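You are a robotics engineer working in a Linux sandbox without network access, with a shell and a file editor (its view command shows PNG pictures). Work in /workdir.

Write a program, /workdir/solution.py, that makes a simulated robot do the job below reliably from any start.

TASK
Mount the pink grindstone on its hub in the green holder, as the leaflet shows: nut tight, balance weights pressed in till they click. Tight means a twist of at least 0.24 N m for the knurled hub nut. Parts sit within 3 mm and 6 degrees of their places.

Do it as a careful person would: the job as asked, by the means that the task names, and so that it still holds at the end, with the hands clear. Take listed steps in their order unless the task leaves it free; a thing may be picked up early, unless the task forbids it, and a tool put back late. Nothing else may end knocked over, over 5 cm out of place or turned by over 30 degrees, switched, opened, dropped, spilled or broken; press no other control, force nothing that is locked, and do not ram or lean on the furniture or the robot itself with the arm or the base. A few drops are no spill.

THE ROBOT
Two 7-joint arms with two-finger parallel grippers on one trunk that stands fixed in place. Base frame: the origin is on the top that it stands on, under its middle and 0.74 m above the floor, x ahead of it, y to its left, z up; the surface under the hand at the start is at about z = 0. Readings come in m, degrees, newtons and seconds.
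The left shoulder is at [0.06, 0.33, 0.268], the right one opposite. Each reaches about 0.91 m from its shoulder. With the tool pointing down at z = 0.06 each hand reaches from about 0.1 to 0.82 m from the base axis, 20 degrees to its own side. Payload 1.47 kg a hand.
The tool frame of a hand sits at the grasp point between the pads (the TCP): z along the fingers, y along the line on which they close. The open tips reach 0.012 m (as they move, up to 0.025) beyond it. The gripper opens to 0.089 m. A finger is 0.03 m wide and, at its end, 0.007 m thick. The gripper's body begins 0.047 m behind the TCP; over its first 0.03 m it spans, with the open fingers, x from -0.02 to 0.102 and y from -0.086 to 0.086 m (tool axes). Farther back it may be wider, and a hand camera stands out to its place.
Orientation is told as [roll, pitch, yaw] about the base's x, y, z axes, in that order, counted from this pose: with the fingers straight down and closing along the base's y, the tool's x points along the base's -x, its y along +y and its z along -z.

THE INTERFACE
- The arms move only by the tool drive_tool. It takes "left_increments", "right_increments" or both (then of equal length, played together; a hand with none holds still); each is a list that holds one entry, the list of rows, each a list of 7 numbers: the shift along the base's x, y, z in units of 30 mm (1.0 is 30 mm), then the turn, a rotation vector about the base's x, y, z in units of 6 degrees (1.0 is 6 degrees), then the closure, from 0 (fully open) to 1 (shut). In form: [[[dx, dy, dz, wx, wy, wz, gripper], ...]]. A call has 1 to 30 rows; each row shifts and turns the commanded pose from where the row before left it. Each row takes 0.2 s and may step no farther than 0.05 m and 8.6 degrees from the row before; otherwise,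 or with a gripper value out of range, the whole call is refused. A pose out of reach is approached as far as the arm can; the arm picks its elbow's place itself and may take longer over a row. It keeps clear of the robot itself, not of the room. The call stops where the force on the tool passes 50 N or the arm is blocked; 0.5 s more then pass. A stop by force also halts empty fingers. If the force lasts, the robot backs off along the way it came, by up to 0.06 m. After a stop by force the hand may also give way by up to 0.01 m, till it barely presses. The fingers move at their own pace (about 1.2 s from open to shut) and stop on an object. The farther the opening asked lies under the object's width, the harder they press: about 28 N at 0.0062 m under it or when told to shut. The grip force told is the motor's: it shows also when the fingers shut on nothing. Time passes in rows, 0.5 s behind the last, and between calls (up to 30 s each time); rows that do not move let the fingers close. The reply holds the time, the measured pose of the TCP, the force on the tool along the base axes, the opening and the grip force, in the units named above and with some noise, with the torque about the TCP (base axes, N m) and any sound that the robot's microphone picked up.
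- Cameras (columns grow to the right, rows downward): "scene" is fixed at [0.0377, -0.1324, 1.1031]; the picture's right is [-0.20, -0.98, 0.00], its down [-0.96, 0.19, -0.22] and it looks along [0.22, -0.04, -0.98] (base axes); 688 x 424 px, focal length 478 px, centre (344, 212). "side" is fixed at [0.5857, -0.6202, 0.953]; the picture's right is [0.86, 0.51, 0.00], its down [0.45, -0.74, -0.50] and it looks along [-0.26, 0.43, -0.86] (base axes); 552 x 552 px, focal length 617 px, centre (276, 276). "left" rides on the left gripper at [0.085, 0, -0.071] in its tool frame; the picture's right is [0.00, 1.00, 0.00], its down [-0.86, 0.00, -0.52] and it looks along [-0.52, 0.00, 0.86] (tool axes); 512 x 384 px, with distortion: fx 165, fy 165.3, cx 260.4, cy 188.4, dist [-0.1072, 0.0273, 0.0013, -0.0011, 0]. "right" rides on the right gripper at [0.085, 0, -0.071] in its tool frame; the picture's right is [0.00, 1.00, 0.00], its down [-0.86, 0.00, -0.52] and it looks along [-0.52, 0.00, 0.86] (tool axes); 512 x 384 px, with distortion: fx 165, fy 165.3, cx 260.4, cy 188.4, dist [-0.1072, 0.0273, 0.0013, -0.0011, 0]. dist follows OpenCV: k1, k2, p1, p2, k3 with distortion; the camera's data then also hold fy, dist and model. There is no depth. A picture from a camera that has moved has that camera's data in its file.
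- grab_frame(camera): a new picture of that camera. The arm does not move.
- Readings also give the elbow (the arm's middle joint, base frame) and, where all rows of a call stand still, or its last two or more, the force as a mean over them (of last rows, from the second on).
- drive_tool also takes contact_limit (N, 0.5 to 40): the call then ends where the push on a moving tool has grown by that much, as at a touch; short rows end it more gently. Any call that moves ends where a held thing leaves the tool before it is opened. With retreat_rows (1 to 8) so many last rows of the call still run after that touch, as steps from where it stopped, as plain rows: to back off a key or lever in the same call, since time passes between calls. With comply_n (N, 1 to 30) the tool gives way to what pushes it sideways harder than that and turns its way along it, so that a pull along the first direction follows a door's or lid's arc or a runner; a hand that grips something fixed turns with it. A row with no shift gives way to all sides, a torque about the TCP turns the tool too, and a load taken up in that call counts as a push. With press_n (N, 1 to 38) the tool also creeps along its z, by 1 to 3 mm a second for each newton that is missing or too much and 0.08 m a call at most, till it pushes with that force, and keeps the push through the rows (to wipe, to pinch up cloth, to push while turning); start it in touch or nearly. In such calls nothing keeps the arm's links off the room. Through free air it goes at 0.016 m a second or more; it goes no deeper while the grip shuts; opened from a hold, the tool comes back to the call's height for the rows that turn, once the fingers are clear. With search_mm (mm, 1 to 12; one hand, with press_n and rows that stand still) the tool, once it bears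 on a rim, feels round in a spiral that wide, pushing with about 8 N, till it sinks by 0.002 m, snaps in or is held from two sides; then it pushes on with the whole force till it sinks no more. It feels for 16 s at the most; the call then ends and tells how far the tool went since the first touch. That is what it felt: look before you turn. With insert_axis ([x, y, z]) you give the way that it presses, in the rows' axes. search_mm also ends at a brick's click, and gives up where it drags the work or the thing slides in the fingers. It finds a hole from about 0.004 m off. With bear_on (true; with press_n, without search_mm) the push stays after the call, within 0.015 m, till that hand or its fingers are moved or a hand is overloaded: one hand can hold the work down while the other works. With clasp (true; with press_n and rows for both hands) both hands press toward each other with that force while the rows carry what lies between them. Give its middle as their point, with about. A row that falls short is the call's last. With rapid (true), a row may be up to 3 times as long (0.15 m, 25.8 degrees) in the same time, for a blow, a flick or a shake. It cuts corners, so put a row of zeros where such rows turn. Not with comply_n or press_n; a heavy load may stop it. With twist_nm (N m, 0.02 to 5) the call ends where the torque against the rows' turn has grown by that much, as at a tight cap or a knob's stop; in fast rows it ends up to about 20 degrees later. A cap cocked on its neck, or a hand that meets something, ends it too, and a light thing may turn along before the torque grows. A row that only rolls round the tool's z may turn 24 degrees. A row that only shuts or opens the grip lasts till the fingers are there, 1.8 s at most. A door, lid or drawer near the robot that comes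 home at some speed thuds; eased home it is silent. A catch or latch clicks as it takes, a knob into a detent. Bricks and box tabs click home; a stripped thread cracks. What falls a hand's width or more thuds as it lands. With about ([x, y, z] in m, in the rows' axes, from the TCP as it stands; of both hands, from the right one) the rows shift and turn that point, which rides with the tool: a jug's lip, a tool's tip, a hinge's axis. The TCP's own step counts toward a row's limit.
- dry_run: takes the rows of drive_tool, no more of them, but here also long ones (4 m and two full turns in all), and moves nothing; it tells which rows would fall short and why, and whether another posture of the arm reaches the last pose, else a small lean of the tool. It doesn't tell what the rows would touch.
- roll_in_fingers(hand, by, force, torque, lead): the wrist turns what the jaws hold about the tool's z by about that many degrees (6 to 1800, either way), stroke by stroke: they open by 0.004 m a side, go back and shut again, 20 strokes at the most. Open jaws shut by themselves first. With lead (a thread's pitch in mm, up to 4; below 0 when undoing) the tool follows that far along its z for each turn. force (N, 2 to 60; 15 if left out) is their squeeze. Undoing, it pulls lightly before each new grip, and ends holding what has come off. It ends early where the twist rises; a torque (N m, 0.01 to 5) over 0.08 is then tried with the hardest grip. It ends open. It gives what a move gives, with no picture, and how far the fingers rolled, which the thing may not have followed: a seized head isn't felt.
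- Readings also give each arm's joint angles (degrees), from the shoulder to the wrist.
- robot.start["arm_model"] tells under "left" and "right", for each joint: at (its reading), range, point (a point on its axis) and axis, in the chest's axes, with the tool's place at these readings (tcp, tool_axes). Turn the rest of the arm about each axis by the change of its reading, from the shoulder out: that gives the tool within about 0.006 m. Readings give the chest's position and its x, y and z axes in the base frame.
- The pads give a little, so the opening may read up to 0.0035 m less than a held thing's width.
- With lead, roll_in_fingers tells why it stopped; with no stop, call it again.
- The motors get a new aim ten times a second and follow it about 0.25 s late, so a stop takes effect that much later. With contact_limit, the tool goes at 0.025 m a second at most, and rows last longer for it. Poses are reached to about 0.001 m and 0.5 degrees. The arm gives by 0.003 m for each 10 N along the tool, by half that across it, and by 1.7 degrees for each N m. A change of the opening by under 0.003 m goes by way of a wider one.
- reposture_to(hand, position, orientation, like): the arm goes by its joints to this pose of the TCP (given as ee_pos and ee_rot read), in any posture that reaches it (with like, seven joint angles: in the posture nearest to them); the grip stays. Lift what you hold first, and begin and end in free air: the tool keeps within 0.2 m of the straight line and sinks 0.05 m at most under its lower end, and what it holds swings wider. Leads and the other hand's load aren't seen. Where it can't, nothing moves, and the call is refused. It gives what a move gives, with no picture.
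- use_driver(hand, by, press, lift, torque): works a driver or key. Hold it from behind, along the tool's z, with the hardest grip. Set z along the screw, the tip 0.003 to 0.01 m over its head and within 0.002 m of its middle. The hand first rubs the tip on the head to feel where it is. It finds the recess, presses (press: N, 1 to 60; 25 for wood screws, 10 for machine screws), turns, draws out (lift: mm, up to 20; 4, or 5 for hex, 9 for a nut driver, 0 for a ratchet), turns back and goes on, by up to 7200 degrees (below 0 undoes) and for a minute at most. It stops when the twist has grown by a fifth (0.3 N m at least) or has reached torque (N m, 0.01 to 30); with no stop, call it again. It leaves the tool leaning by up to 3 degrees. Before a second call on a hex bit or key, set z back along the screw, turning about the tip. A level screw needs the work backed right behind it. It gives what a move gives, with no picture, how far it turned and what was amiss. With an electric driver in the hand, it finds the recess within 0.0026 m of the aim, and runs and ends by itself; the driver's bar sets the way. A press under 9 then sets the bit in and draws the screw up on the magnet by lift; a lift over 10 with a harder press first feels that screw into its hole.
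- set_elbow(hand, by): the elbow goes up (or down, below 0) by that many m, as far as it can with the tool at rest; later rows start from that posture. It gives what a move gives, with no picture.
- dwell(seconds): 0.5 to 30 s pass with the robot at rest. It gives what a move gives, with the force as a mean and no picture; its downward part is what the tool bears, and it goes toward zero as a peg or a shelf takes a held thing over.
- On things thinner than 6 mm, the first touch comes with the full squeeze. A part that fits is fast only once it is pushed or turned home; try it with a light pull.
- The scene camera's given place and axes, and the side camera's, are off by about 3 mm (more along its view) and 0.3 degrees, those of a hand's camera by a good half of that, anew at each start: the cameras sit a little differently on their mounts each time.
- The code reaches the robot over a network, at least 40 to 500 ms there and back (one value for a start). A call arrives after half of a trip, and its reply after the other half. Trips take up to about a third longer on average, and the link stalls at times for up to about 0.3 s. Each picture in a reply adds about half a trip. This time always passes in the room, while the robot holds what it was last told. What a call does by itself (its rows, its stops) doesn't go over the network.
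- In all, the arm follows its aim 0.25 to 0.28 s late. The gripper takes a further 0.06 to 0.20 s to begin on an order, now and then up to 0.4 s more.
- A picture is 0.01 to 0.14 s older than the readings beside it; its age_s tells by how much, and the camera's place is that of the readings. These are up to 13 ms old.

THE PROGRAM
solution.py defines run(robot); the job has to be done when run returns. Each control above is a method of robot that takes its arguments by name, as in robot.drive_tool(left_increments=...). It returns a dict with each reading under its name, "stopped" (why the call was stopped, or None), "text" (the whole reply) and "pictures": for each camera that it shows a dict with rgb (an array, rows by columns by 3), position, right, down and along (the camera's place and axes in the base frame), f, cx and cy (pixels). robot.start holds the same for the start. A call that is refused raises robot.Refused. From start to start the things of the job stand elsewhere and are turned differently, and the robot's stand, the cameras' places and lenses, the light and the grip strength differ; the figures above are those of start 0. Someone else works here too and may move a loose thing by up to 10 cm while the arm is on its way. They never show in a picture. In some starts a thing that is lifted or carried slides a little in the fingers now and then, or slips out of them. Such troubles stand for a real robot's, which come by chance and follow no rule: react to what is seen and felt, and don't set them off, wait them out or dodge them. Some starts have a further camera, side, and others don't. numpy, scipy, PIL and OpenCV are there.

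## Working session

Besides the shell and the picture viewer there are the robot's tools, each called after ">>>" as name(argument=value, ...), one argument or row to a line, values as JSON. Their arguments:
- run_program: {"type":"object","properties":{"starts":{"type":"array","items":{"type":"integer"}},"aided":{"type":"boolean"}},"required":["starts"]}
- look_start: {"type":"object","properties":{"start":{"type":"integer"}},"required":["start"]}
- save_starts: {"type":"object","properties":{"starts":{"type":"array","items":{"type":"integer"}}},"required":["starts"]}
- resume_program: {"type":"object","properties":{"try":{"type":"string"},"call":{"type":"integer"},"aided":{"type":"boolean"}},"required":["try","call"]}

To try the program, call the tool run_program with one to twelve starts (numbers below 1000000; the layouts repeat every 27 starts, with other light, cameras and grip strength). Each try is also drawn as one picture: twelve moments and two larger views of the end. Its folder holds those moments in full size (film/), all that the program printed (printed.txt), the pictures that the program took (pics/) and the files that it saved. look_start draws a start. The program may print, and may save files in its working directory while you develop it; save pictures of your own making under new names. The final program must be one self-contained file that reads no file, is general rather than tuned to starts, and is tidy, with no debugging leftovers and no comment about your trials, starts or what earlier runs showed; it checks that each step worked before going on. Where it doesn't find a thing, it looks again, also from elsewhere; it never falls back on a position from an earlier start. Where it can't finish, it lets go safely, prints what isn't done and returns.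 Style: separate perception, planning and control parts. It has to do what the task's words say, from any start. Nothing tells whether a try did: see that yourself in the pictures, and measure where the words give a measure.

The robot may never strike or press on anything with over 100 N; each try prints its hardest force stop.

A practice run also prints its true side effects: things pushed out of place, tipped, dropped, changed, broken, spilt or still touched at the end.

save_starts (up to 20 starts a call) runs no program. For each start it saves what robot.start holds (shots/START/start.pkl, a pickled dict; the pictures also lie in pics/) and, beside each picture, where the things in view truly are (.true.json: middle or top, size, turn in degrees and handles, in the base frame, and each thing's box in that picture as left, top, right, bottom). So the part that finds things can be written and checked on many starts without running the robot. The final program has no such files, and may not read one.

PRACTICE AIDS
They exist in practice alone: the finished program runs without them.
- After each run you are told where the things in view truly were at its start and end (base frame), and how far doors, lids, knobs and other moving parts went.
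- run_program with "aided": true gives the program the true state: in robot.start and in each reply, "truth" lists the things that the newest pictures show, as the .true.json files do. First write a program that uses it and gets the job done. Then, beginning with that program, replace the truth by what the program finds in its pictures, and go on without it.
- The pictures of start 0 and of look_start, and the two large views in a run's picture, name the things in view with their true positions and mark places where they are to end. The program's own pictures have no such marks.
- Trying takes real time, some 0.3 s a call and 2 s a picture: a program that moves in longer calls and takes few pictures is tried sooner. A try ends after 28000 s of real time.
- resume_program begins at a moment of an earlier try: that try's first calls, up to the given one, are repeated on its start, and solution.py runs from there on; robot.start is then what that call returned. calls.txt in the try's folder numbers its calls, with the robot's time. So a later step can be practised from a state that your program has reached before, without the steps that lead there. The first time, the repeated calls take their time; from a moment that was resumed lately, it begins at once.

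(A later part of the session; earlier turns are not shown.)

>>> run_program(
  starts=[200,201,202,203,204,205,206,207,208,209,210,211],
)

```text
start 200: the program ran to its end; ended at 794 s after 395 calls; force stops 0; side effects: none; picture: runs/054_start200/film.png
truly, at the start (base frame, m): wheel hub middle [0.285, 0.159, 0.035], turned -95.0 degrees; blue card blotter middle [0.225, 0.03, 0.021], turned -25.0 degrees; pink grindstone middle [0.565, -0.278, 0.038], turned -47.0 degrees; blue card blotter middle [0.312, -0.01, 0.021], turned -25.0 degrees; outer flange middle [0.236, -0.213, 0.006], turned 66.0 degrees; knurled hub nut middle [0.589, -0.396, 0.01], turned -125.0 degrees; brass balance weight middle [0.194, -0.158, 0.012], turned 142.0 degrees; brass balance weight middle [0.457, -0.556, 0.012], turned -136.0 degrees; brass balance weight middle [0.316, -0.391, 0.012], turned 146.0 degrees; leaflet middle [0.581, 0.042, 0.133], turned -39.0 degrees; weight block middle [0.47, -0.393, 0.007], turned -45.0 degrees; blotter board middle [0.269, 0.01, 0.013], turned -25.0 degrees; wheel rest middle [0.565, -0.278, 0.019], turned -47.0 degrees
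truly, at the end (base frame, m): wheel hub middle [0.357, -0.174, 0.066], turned -134.0 degrees; blue card blotter middle [0.357, -0.174, 0.073], turned -83.0 degrees; pink grindstone middle [0.357, -0.174, 0.065], turned -48.0 degrees; blue card blotter middle [0.358, -0.173, 0.056], turned -9.0 degrees; outer flange middle [0.357, -0.173, 0.08], turned 97.0 degrees; knurled hub nut middle [0.357, -0.174, 0.095], turned -121.0 degrees; brass balance weight middle [0.379, -0.17, 0.091], turned 151.0 degrees; brass balance weight middle [0.344, -0.156, 0.091], turned -21.0 degrees; brass balance weight middle [0.349, -0.193, 0.091], turned 49.0 degrees; blotter board middle [0.269, 0.01, 0.013], turned -25.0 degrees; leaflet middle [0.581, 0.042, 0.133], turned -39.0 degrees; weight block middle [0.47, -0.393, 0.007], turned -45.0 degrees
Done: hub into the holder.
Done: first blotter on.
Done: stone on.
Done: second blotter on.
Done: outer flange on.
Done: nut on the stud.
Done: nut tight.
Done: first weight in.
Done: second weight in.
Done: third weight in.

start 201: the program ran to its end; ended at 704 s after 375 calls; force stops 0; side effects: none; picture: runs/054_start201/film.png
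truly, at the start (base frame, m): wheel hub middle [0.067, -0.199, 0.035], turned 93.0 degrees; blue card blotter middle [0.183, 0.001, 0.021], turned -29.0 degrees; pink grindstone middle [0.487, -0.297, 0.038], turned -61.0 degrees; blue card blotter middle [0.267, -0.046, 0.021], turned -29.0 degrees; outer flange middle [0.118, -0.091, 0.006], turned -81.0 degrees; knurled hub nut middle [0.288, -0.336, 0.01], turned -94.0 degrees; brass balance weight middle [0.452, -0.068, 0.012], turned -43.0 degrees; brass balance weight middle [0.483, -0.103, 0.012], turned -165.0 degrees; brass balance weight middle [0.435, -0.519, 0.012], turned 161.0 degrees; leaflet middle [0.518, 0.079, 0.133], turned -41.0 degrees; wheel rest middle [0.487, -0.297, 0.019], turned -61.0 degrees; weight block middle [0.47, -0.392, 0.007], turned -45.0 degrees; blotter board middle [0.225, -0.022, 0.013], turned -29.0 degrees; black crate middle [0.887, -0.223, 0.052], turned -42.0 degrees
truly, at the end (base frame, m): wheel hub middle [0.357, -0.173, 0.066], turned 133.0 degrees; blue card blotter middle [0.357, -0.173, 0.073], turned 29.0 degrees; pink grindstone middle [0.357, -0.173, 0.065], turned -68.0 degrees; blue card blotter middle [0.357, -0.173, 0.056], turned -63.0 degrees; outer flange middle [0.357, -0.174, 0.08], turned -23.0 degrees; knurled hub nut middle [0.357, -0.173, 0.095], turned -78.0 degrees; brass balance weight middle [0.348, -0.194, 0.091], turned 157.0 degrees; brass balance weight middle [0.378, -0.171, 0.091], turned -161.0 degrees; brass balance weight middle [0.344, -0.156, 0.091], turned -89.0 degrees; weight block middle [0.47, -0.392, 0.007], turned -45.0 degrees; wheel rest middle [0.487, -0.297, 0.019], turned -61.0 degrees
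Setback: the hub is no longer where it was seen.
Done: hub into the holder.
Done: first blotter on.
Done: stone on.
Done: second blotter on.
Done: outer flange on.
Done: nut on the stud.
Done: nut tight.
Done: first weight in.
Done: second weight in.
Done: third weight in.

start 202: the program ran to its end; ended at 883 s after 385 calls; force stops 0; side effects: none; picture: runs/054_start202/film.png
truly, at the start (base frame, m): wheel hub middle [0.285, 0.4, 0.035], turned -32.0 degrees; blue card blotter middle [0.405, 0.295, 0.021], turned -83.0 degrees; pink grindstone middle [0.343, -0.242, 0.038], turned -78.0 degrees; blue card blotter middle [0.416, 0.199, 0.021], turned -83.0 degrees; outer flange middle [0.269, 0.156, 0.006], turned -163.0 degrees; knurled hub nut middle [0.22, -0.008, 0.01], turned -92.0 degrees; brass balance weight middle [0.206, -0.311, 0.012], turned -134.0 degrees; brass balance weight middle [0.294, -0.4, 0.012], turned -115.0 degrees; brass balance weight middle [0.417, -0.047, 0.012], turned -124.0 degrees; wheel rest middle [0.343, -0.242, 0.019], turned -78.0 degrees; blotter board middle [0.411, 0.247, 0.013], turned -83.0 degrees; leaflet middle [0.575, 0.047, 0.133], turned -90.0 degrees; weight block middle [0.255, -0.31, 0.007], turned -90.0 degrees; black crate middle [0.67, -0.485, 0.052], turned -87.0 degrees
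truly, at the end (base frame, m): wheel hub middle [0.33, -0.075, 0.066], turned -91.0 degrees; blue card blotter middle [0.33, -0.075, 0.073], turned -173.0 degrees; pink grindstone middle [0.33, -0.075, 0.065], turned -79.0 degrees; blue card blotter middle [0.33, -0.075, 0.056], turned -130.0 degrees; outer flange middle [0.33, -0.075, 0.08], turned 150.0 degrees; knurled hub nut middle [0.33, -0.075, 0.095], turned -79.0 degrees; brass balance weight middle [0.341, -0.094, 0.091], turned 165.0 degrees; brass balance weight middle [0.34, -0.056, 0.091], turned -25.0 degrees; brass balance weight middle [0.308, -0.075, 0.091], turned 55.0 degrees; weight block middle [0.255, -0.31, 0.007], turned -90.0 degrees
Setback: the hub is no longer where it was seen.
Done: hub into the holder.
Done: first blotter on.
Done: stone on.
Done: second blotter on.
Done: outer flange on.
Done: nut on the stud.
Done: nut tight.
Done: first weight in.
Done: second weight in.
Done: third weight in.

start 203: the simulator could not run this start; take another

start 204: the program ran to its end; ended at 932 s after 487 calls; force stops 0; side effects: none; picture: runs/054_start204/film.png
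truly, at the start (base frame, m): wheel hub middle [0.305, -0.002, 0.035], turned 6.0 degrees; blue card blotter middle [0.082, 0.075, 0.021], turned -27.0 degrees; pink grindstone middle [0.548, -0.29, 0.038], turned -61.0 degrees; blue card blotter middle [0.167, 0.032, 0.021], turned -27.0 degrees; outer flange middle [0.11, -0.092, 0.006], turned -161.0 degrees; knurled hub nut middle [0.274, -0.116, 0.01], turned 157.0 degrees; brass balance weight middle [0.491, -0.131, 0.012], turned 58.0 degrees; brass balance weight middle [0.265, -0.192, 0.012], turned -118.0 degrees; brass balance weight middle [0.42, -0.093, 0.012], turned 33.0 degrees; leaflet middle [0.553, 0.073, 0.133], turned -40.0 degrees; weight block middle [0.47, -0.392, 0.007], turned -45.0 degrees; wheel rest middle [0.548, -0.29, 0.019], turned -61.0 degrees; blotter board middle [0.124, 0.054, 0.013], turned -27.0 degrees
truly, at the end (base frame, m): wheel hub middle [0.357, -0.173, 0.066], turned -46.0 degrees; blue card blotter middle [0.357, -0.174, 0.056], turned -57.0 degrees; pink grindstone middle [0.357, -0.174, 0.065], turned -71.0 degrees; blue card blotter middle [0.357, -0.173, 0.073], turned -72.0 degrees; outer flange middle [0.357, -0.174, 0.08], turned -132.0 degrees; knurled hub nut middle [0.357, -0.173, 0.095], turned 146.0 degrees; brass balance weight middle [0.377, -0.167, 0.091], turned 30.0 degrees; brass balance weight middle [0.341, -0.159, 0.091], turned 103.0 degrees; brass balance weight middle [0.352, -0.195, 0.091], turned -115.0 degrees; weight block middle [0.47, -0.392, 0.007], turned -45.0 degrees
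Done: hub into the holder.
Done: first blotter on.
Done: stone on.
Done: second blotter on.
Setback: the flange slipped out of the left hand.
Done: outer flange on.
Done: nut on the stud.
Done: nut tight.
Done: first weight in.
Done: second weight in.
Setback: the weight is no longer where it was seen.
Setback: the weight first had to be moved to where there is more room.
Done: third weight in.

start 205: the program ran to its end; ended at 819 s after 440 calls; force stops 0; side effects: none; picture: runs/054_start205/film.png
truly, at the start (base frame, m): wheel hub middle [0.306, 0.339, 0.035], turned 113.0 degrees; blue card blotter middle [0.245, 0.134, 0.021], turned -100.0 degrees; pink grindstone middle [0.345, -0.351, 0.038], turned -81.0 degrees; blue card blotter middle [0.229, 0.04, 0.021], turned -100.0 degrees; outer flange middle [0.361, 0.039, 0.006], turned -52.0 degrees; knurled hub nut middle [0.222, -0.241, 0.01], turned 68.0 degrees; brass balance weight middle [0.134, -0.491, 0.012], turned -173.0 degrees; brass balance weight middle [0.207, -0.03, 0.012], turned -173.0 degrees; brass balance weight middle [0.364, -0.119, 0.006], turned 90.0 degrees; leaflet middle [0.531, -0.016, 0.133], turned -95.0 degrees; blotter board middle [0.237, 0.087, 0.013], turned -100.0 degrees; weight block middle [0.205, -0.36, 0.007], turned -90.0 degrees; wheel rest middle [0.345, -0.351, 0.019], turned -81.0 degrees
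truly, at the end (base frame, m): wheel hub middle [0.28, -0.125, 0.066], turned 88.0 degrees; blue card blotter middle [0.28, -0.125, 0.056], turned -132.0 degrees; pink grindstone middle [0.28, -0.125, 0.065], turned -83.0 degrees; blue card blotter middle [0.28, -0.125, 0.073], turned -117.0 degrees; outer flange middle [0.28, -0.125, 0.08], turned -84.0 degrees; knurled hub nut middle [0.28, -0.125, 0.095], turned 29.0 degrees; brass balance weight middle [0.259, -0.127, 0.091], turned 72.0 degrees; brass balance weight middle [0.293, -0.143, 0.091], turned 176.0 degrees; brass balance weight middle [0.289, -0.105, 0.091], turned 30.0 degrees; wheel rest middle [0.344, -0.351, 0.019], turned -81.0 degrees; weight block middle [0.205, -0.36, 0.007], turned -90.0 degrees; blotter board middle [0.237, 0.087, 0.013], turned -100.0 degrees; leaflet middle [0.531, -0.016, 0.133], turned -95.0 degrees; black crate middle [0.62, -0.535, 0.052], turned -87.0 degrees
Done: hub into the holder.
Done: first blotter on.
Done: stone on.
Done: second blotter on.
Done: outer flange on.
Setback: the nut is no longer where it was seen.
Done: nut on the stud.
Done: nut tight.
Done: first weight in.
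Done: second weight in.
Done: third weight in.

start 206: the program ran to its end; ended at 830 s after 418 calls; force stops 0; side effects: none; picture: runs/054_start206/film.png
truly, at the start (base frame, m): wheel hub middle [0.161, -0.083, 0.035], turned -50.0 degrees; blue card blotter middle [0.165, 0.151, 0.021], turned -49.0 degrees; pink grindstone middle [0.512, -0.32, 0.038], turned -65.0 degrees; blue card blotter middle [0.228, 0.079, 0.021], turned -49.0 degrees; outer flange middle [0.147, -0.198, 0.006], turned 57.0 degrees; knurled hub nut middle [0.459, -0.122, 0.01], turned -172.0 degrees; brass balance weight middle [0.257, -0.099, 0.012], turned -95.0 degrees; brass balance weight middle [0.402, -0.248, 0.012], turned -47.0 degrees; brass balance weight middle [0.352, -0.369, 0.012], turned 104.0 degrees; leaflet middle [0.475, 0.059, 0.133], turned -47.0 degrees; weight block middle [0.47, -0.393, 0.007], turned -45.0 degrees; wheel rest middle [0.512, -0.32, 0.019], turned -65.0 degrees; blotter board middle [0.197, 0.115, 0.013], turned -49.0 degrees
truly, at the end (base frame, m): wheel hub middle [0.357, -0.173, 0.066], turned -45.0 degrees; blue card blotter middle [0.357, -0.173, 0.056], turned -123.0 degrees; pink grindstone middle [0.357, -0.173, 0.065], turned -60.0 degrees; blue card blotter middle [0.357, -0.174, 0.073], turned -90.0 degrees; outer flange middle [0.357, -0.173, 0.08], turned 100.0 degrees; knurled hub nut middle [0.357, -0.173, 0.095], turned 171.0 degrees; brass balance weight middle [0.35, -0.194, 0.091], turned 7.0 degrees; brass balance weight middle [0.343, -0.157, 0.091], turned 143.0 degrees; brass balance weight middle [0.378, -0.17, 0.091], turned 116.0 degrees; blotter board middle [0.197, 0.115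, 0.013], turned -49.0 degrees; leaflet middle [0.475, 0.059, 0.133], turned -47.0 degrees; weight block middle [0.47, -0.393, 0.007], turned -45.0 degrees; wheel rest middle [0.512, -0.32, 0.019], turned -65.0 degrees
Done: hub into the holder.
Done: first blotter on.
Done: stone on.
Done: second blotter on.
Setback: the flange is no longer where it was seen.
Setback: the flange slipped out of the left hand.
Done: outer flange on.
Done: nut on the stud.
Done: nut tight.
Done: first weight in.
Done: second weight in.
Done: third weight in.

start 207: the program ran to its end; ended at 707 s after 381 calls; force stops 0; side effects: none; picture: runs/054_start207/film.png
truly, at the start (base frame, m): wheel hub middle [0.313, -0.32, 0.035], turned -46.0 degrees; blue card blotter middle [0.208, -0.006, 0.021], turned -16.0 degrees; pink grindstone middle [0.534, -0.246, 0.038], turned -44.0 degrees; blue card blotter middle [0.3, -0.033, 0.021], turned -16.0 degrees; outer flange middle [0.133, -0.229, 0.006], turned 135.0 degrees; knurled hub nut middle [0.151, -0.094, 0.01], turned 153.0 degrees; brass balance weight middle [0.244, -0.328, 0.012], turned 167.0 degrees; brass balance weight middle [0.596, -0.332, 0.012], turned -72.0 degrees; brass balance weight middle [0.43, -0.286, 0.012], turned -158.0 degrees; leaflet middle [0.527, 0.059, 0.133], turned -44.0 degrees; blotter board middle [0.254, -0.02, 0.013], turned -16.0 degrees; wheel rest middle [0.534, -0.246, 0.019], turned -44.0 degrees; weight block middle [0.47, -0.393, 0.007], turned -45.0 degrees
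truly, at the end (base frame, m): wheel hub middle [0.357, -0.173, 0.066], turned 45.0 degrees; blue card blotter middle [0.357, -0.173, 0.073], turned 1.0 degrees; pink grindstone middle [0.357, -0.173, 0.065], turned -76.0 degrees; blue card blotter middle [0.357, -0.173, 0.056], turned 0.0 degrees; outer flange middle [0.357, -0.173, 0.08], turned 121.0 degrees; knurled hub nut middle [0.357, -0.173, 0.095], turned 138.0 degrees; brass balance weight middle [0.338, -0.163, 0.091], turned -87.0 degrees; brass balance weight middle [0.357, -0.195, 0.091], turned -116.0 degrees; brass balance weight middle [0.375, -0.162, 0.091], turned -47.0 degrees
Done: hub into the holder.
Done: first blotter on.
Done: stone on.
Done: second blotter on.
Done: outer flange on.
Done: nut on the stud.
Done: nut tight.
Done: first weight in.
Done: second weight in.
Done: third weight in.

start 208: the program ran to its end; ended at 911 s after 438 calls; force stops 0; side effects: none; picture: runs/054_start208/film.png
truly, at the start (base frame, m): wheel hub middle [0.098, -0.074, 0.035], turned -75.0 degrees; blue card blotter middle [0.086, 0.173, 0.021], turned -50.0 degrees; pink grindstone middle [0.427, -0.285, 0.038], turned -48.0 degrees; blue card blotter middle [0.148, 0.1, 0.021], turned -50.0 degrees; outer flange middle [0.184, -0.223, 0.006], turned 112.0 degrees; knurled hub nut middle [0.346, -0.455, 0.01], turned 119.0 degrees; brass balance weight middle [0.265, -0.436, 0.012], turned -9.0 degrees; brass balance weight middle [0.355, -0.049, 0.012], turned -83.0 degrees; brass balance weight middle [0.459, -0.497, 0.012], turned -94.0 degrees; leaflet middle [0.515, 0.034, 0.133], turned -42.0 degrees; weight block middle [0.399, -0.393, 0.007], turned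 -45.0 degrees; wheel rest middle [0.427, -0.285, 0.019], turned -48.0 degrees
truly, at the end (base frame, m): wheel hub middle [0.287, -0.173, 0.066], turned -46.0 degrees; blue card blotter middle [0.287, -0.173, 0.073], turned -141.0 degrees; pink grindstone middle [0.287, -0.173, 0.065], turned -62.0 degrees; blue card blotter middle [0.286, -0.173, 0.056], turned -96.0 degrees; outer flange middle [0.287, -0.174, 0.08], turned 80.0 degrees; knurled hub nut middle [0.287, -0.173, 0.095], turned -142.0 degrees; brass balance weight middle [0.273, -0.19, 0.091], turned -77.0 degrees; brass balance weight middle [0.279, -0.153, 0.091], turned -2.0 degrees; brass balance weight middle [0.308, -0.177, 0.091], turned -43.0 degrees; weight block middle [0.399, -0.393, 0.007], turned -45.0 degrees; wheel rest middle [0.426, -0.285, 0.019], turned -47.0 degrees; blotter board middle [0.117, 0.136, 0.013], turned -50.0 degrees
Done: hub into the holder.
Done: first blotter on.
Done: stone on.
Done: second blotter on.
Done: outer flange on.
Done: nut on the stud.
Done: nut tight.
Done: first weight in.
Done: second weight in.
Done: third weight in.

start 209: the program ran to its end; ended at 799 s after 382 calls; force stops 0; side effects: none; picture: runs/054_start209/film.png
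truly, at the start (base frame, m): wheel hub middle [0.043, -0.162, 0.035], turned -29.0 degrees; blue card blotter middle [0.039, 0.203, 0.021], turned -54.0 degrees; pink grindstone middle [0.441, -0.2, 0.038], turned -35.0 degrees; blue card blotter middle [0.095, 0.125, 0.021], turned -54.0 degrees; outer flange middle [0.257, 0.285, 0.006], turned -170.0 degrees; knurled hub nut middle [0.363, -0.026, 0.01], turned -138.0 degrees; brass balance weight middle [0.357, -0.416, 0.012], turned 5.0 degrees; brass balance weight middle [0.244, -0.014, 0.012], turned 44.0 degrees; brass balance weight middle [0.317, -0.33, 0.012], turned 80.0 degrees; leaflet middle [0.468, 0.078, 0.133], turned -42.0 degrees; weight block middle [0.4, -0.322, 0.007], turned -45.0 degrees; wheel rest middle [0.441, -0.2, 0.019], turned -35.0 degrees; black crate middle [0.817, -0.152, 0.052], turned -42.0 degrees
truly, at the end (base frame, m): wheel hub middle [0.286, -0.103, 0.066], turned -45.0 degrees; blue card blotter middle [0.286, -0.103, 0.073], turned -116.0 degrees; pink grindstone middle [0.286, -0.103, 0.065], turned 6.0 degrees; blue card blotter middle [0.286, -0.103, 0.056], turned -85.0 degrees; outer flange middle [0.286, -0.103, 0.08], turned 74.0 degrees; knurled hub nut middle [0.286, -0.103, 0.095], turned 176.0 degrees; brass balance weight middle [0.307, -0.109, 0.091], turned 52.0 degrees; brass balance weight middle [0.281, -0.082, 0.091], turned 30.0 degrees; brass balance weight middle [0.27, -0.118, 0.091], turned -10.0 degrees; blotter board middle [0.067, 0.164, 0.013], turned -54.0 degrees; leaflet middle [0.468, 0.078, 0.133], turned -42.0 degrees
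Done: hub into the holder.
Done: first blotter on.
Done: stone on.
Done: second blotter on.
Done: outer flange on.
Done: nut on the stud.
Done: nut tight.
Done: first weight in.
Done: second weight in.
Done: third weight in.

start 210: the program ran to its end; ended at 788 s after 376 calls; force stops 0; side effects: none; picture: runs/054_start210/film.png
truly, at the start (base frame, m): wheel hub middle [0.155, 0.03, 0.035], turned 144.0 degrees; blue card blotter middle [0.34, 0.331, 0.021], turned -91.0 degrees; pink grindstone middle [0.374, -0.246, 0.038], turned -86.0 degrees; blue card blotter middle [0.338, 0.235, 0.021], turned -91.0 degrees; outer flange middle [0.209, 0.269, 0.006], turned -139.0 degrees; knurled hub nut middle [0.239, 0.085, 0.01], turned -141.0 degrees; brass balance weight middle [0.421, -0.02, 0.012], turned -160.0 degrees; brass balance weight middle [0.097, -0.241, 0.012], turned 76.0 degrees; brass balance weight middle [0.448, -0.142, 0.012], turned 27.0 degrees; wheel rest middle [0.374, -0.246, 0.019], turned -86.0 degrees; leaflet middle [0.587, -0.098, 0.133], turned -89.0 degrees; weight block middle [0.255, -0.31, 0.007], turned -90.0 degrees; blotter board middle [0.339, 0.283, 0.013], turned -91.0 degrees
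truly, at the end (base frame, m): wheel hub middle [0.33, -0.075, 0.066], turned 179.0 degrees; blue card blotter middle [0.33, -0.075, 0.073], turned -139.0 degrees; pink grindstone middle [0.33, -0.075, 0.065], turned -77.0 degrees; blue card blotter middle [0.33, -0.075, 0.056], turned -105.0 degrees; outer flange middle [0.33, -0.075, 0.08], turned -125.0 degrees; knurled hub nut middle [0.33, -0.075, 0.095], turned -168.0 degrees; brass balance weight middle [0.349, -0.066, 0.091], turned 167.0 degrees; brass balance weight middle [0.312, -0.062, 0.091], turned 177.0 degrees; brass balance weight middle [0.328, -0.097, 0.091], turned 114.0 degrees; weight block middle [0.255, -0.31, 0.007], turned -90.0 degrees; wheel rest middle [0.374, -0.246, 0.019], turned -86.0 degrees
Done: hub into the holder.
Done: first blotter on.
Done: stone on.
Done: second blotter on.
Done: outer flange on.
Done: nut on the stud.
Done: nut tight.
Done: first weight in.
Done: second weight in.
Done: third weight in.

start 211: the program ran to its end; ended at 795 s after 420 calls; force stops 0; side effects: none; picture: runs/054_start211/film.png
truly, at the start (base frame, m): wheel hub middle [0.118, 0.157, 0.035], turned 64.0 degrees; blue card blotter middle [0.479, 0.085, 0.021], turned -86.0 degrees; pink grindstone middle [0.384, -0.358, 0.038], turned -87.0 degrees; blue card blotter middle [0.486, -0.011, 0.021], turned -86.0 degrees; outer flange middle [0.364, 0.004, 0.006], turned 108.0 degrees; knurled hub nut middle [0.312, -0.29, 0.01], turned -116.0 degrees; brass balance weight middle [0.151, -0.081, 0.012], turned 78.0 degrees; brass balance weight middle [0.143, -0.413, 0.012], turned -55.0 degrees; brass balance weight middle [0.252, -0.098, 0.012], turned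 126.0 degrees; blotter board middle [0.483, 0.037, 0.013], turned -86.0 degrees; wheel rest middle [0.384, -0.358, 0.019], turned -87.0 degrees; weight block middle [0.255, -0.41, 0.007], turned -90.0 degrees; leaflet middle [0.634, -0.148, 0.133], turned -89.0 degrees
truly, at the end (base frame, m): wheel hub middle [0.33, -0.175, 0.066], turned -2.0 degrees; blue card blotter middle [0.33, -0.175, 0.073], turned -119.0 degrees; pink grindstone middle [0.33, -0.175, 0.065], turned -74.0 degrees; blue card blotter middle [0.33, -0.175, 0.056], turned -118.0 degrees; outer flange middle [0.33, -0.175, 0.08], turned 60.0 degrees; knurled hub nut middle [0.33, -0.175, 0.095], turned -76.0 degrees; brass balance weight middle [0.329, -0.153, 0.091], turned 103.0 degrees; brass balance weight middle [0.349, -0.186, 0.091], turned -37.0 degrees; brass balance weight middle [0.311, -0.186, 0.091], turned -172.0 degrees; weight block middle [0.255, -0.41, 0.007], turned -90.0 degrees; wheel rest middle [0.384, -0.357, 0.019], turned -86.0 degrees
Done: hub into the holder.
Done: first blotter on.
Done: stone on.
Done: second blotter on.
Done: outer flange on.
Done: nut on the stud.
Done: nut tight.
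Setback: the weight is no longer where it was seen.
Done: first weight in.
Done: second weight in.
Setback: the weight first had to be moved to where there is more room.
Done: third weight in.
```

```bash
cd /workdir && cp solution.py w/solution_054.py && rm -rf w/src_bak_054 && cp -r src w/src_bak_054 && cat w/sm.py; ls runs/054_start204; grep -n "roll_in" runs/054_start204/calls.txt | cut -c1-400; head -5 runs/054_start204/calls.txt | cut -c1-300
```

```text
import sys,glob,re
for d in sorted(glob.glob(f'/workdir/runs/{sys.argv[1]}_start*'),key=lambda d:int(d.split('start')[-1])):
    o=[]
    for l in open(d+'/log.txt'):
        l=l.strip()
        if l.startswith('## Done'): o.append('|')
        elif l.startswith('## Setback'): o.append('{'+l[12:70]+'}')
        elif l.startswith('##'): o.append('{'+l[3:90]+'}')
        elif l.startswith('>> grasp'): m=re.search(r'\[(\w\w).*?; (\w).*pitch (-?\d+)',l);o.append(m[1]+':'+m[2]+m[3])
        elif l.startswith('>> take'): o.append('st:'+re.search(r'touch=([-.\d]+)',l)[1])
        elif l.startswith('<<') and l.endswith('False'): o.append('!'+l.split()[1])
        elif l.startswith(('>> set_aside','>> nudge','>> search','>> press','>> feel_way')): o.append(l.split()[1])
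        elif 'search_mm' in l: o.append('srch')
        elif l.startswith('> heard'): o.append('('+l[9:]+')')
        elif l.startswith('HELD'):
            m=re.search(r'moved \[(.*?)\]',l);v=max(abs(float(x)) for x in m[1].split())
            if v>1.5: o.append('slid%.0f'%v)
        elif l.startswith('REFUSED'): o.append('REF')
        elif 'STOP' in l and not re.search('force on the tool|sank|twist at|torque grew|held thing',l): o.append('STOP:'+l.split('STOP')[1][:60])
        elif 'Traceback' in l: o.append('CRASH')
    print(d.split('start')[-1],*o)
calls.txt
film
film.png
pics
printed.txt
solution.py
330:330 589.6 s roll_in_fingers
331:331 651.0 s roll_in_fingers
332:332 676.1 s roll_in_fingers
1 3.0 s reposture_to
2 4.2 s dwell
3 4.4 s grab_frame
4 6.7 s reposture_to
5 7.9 s dwell
```

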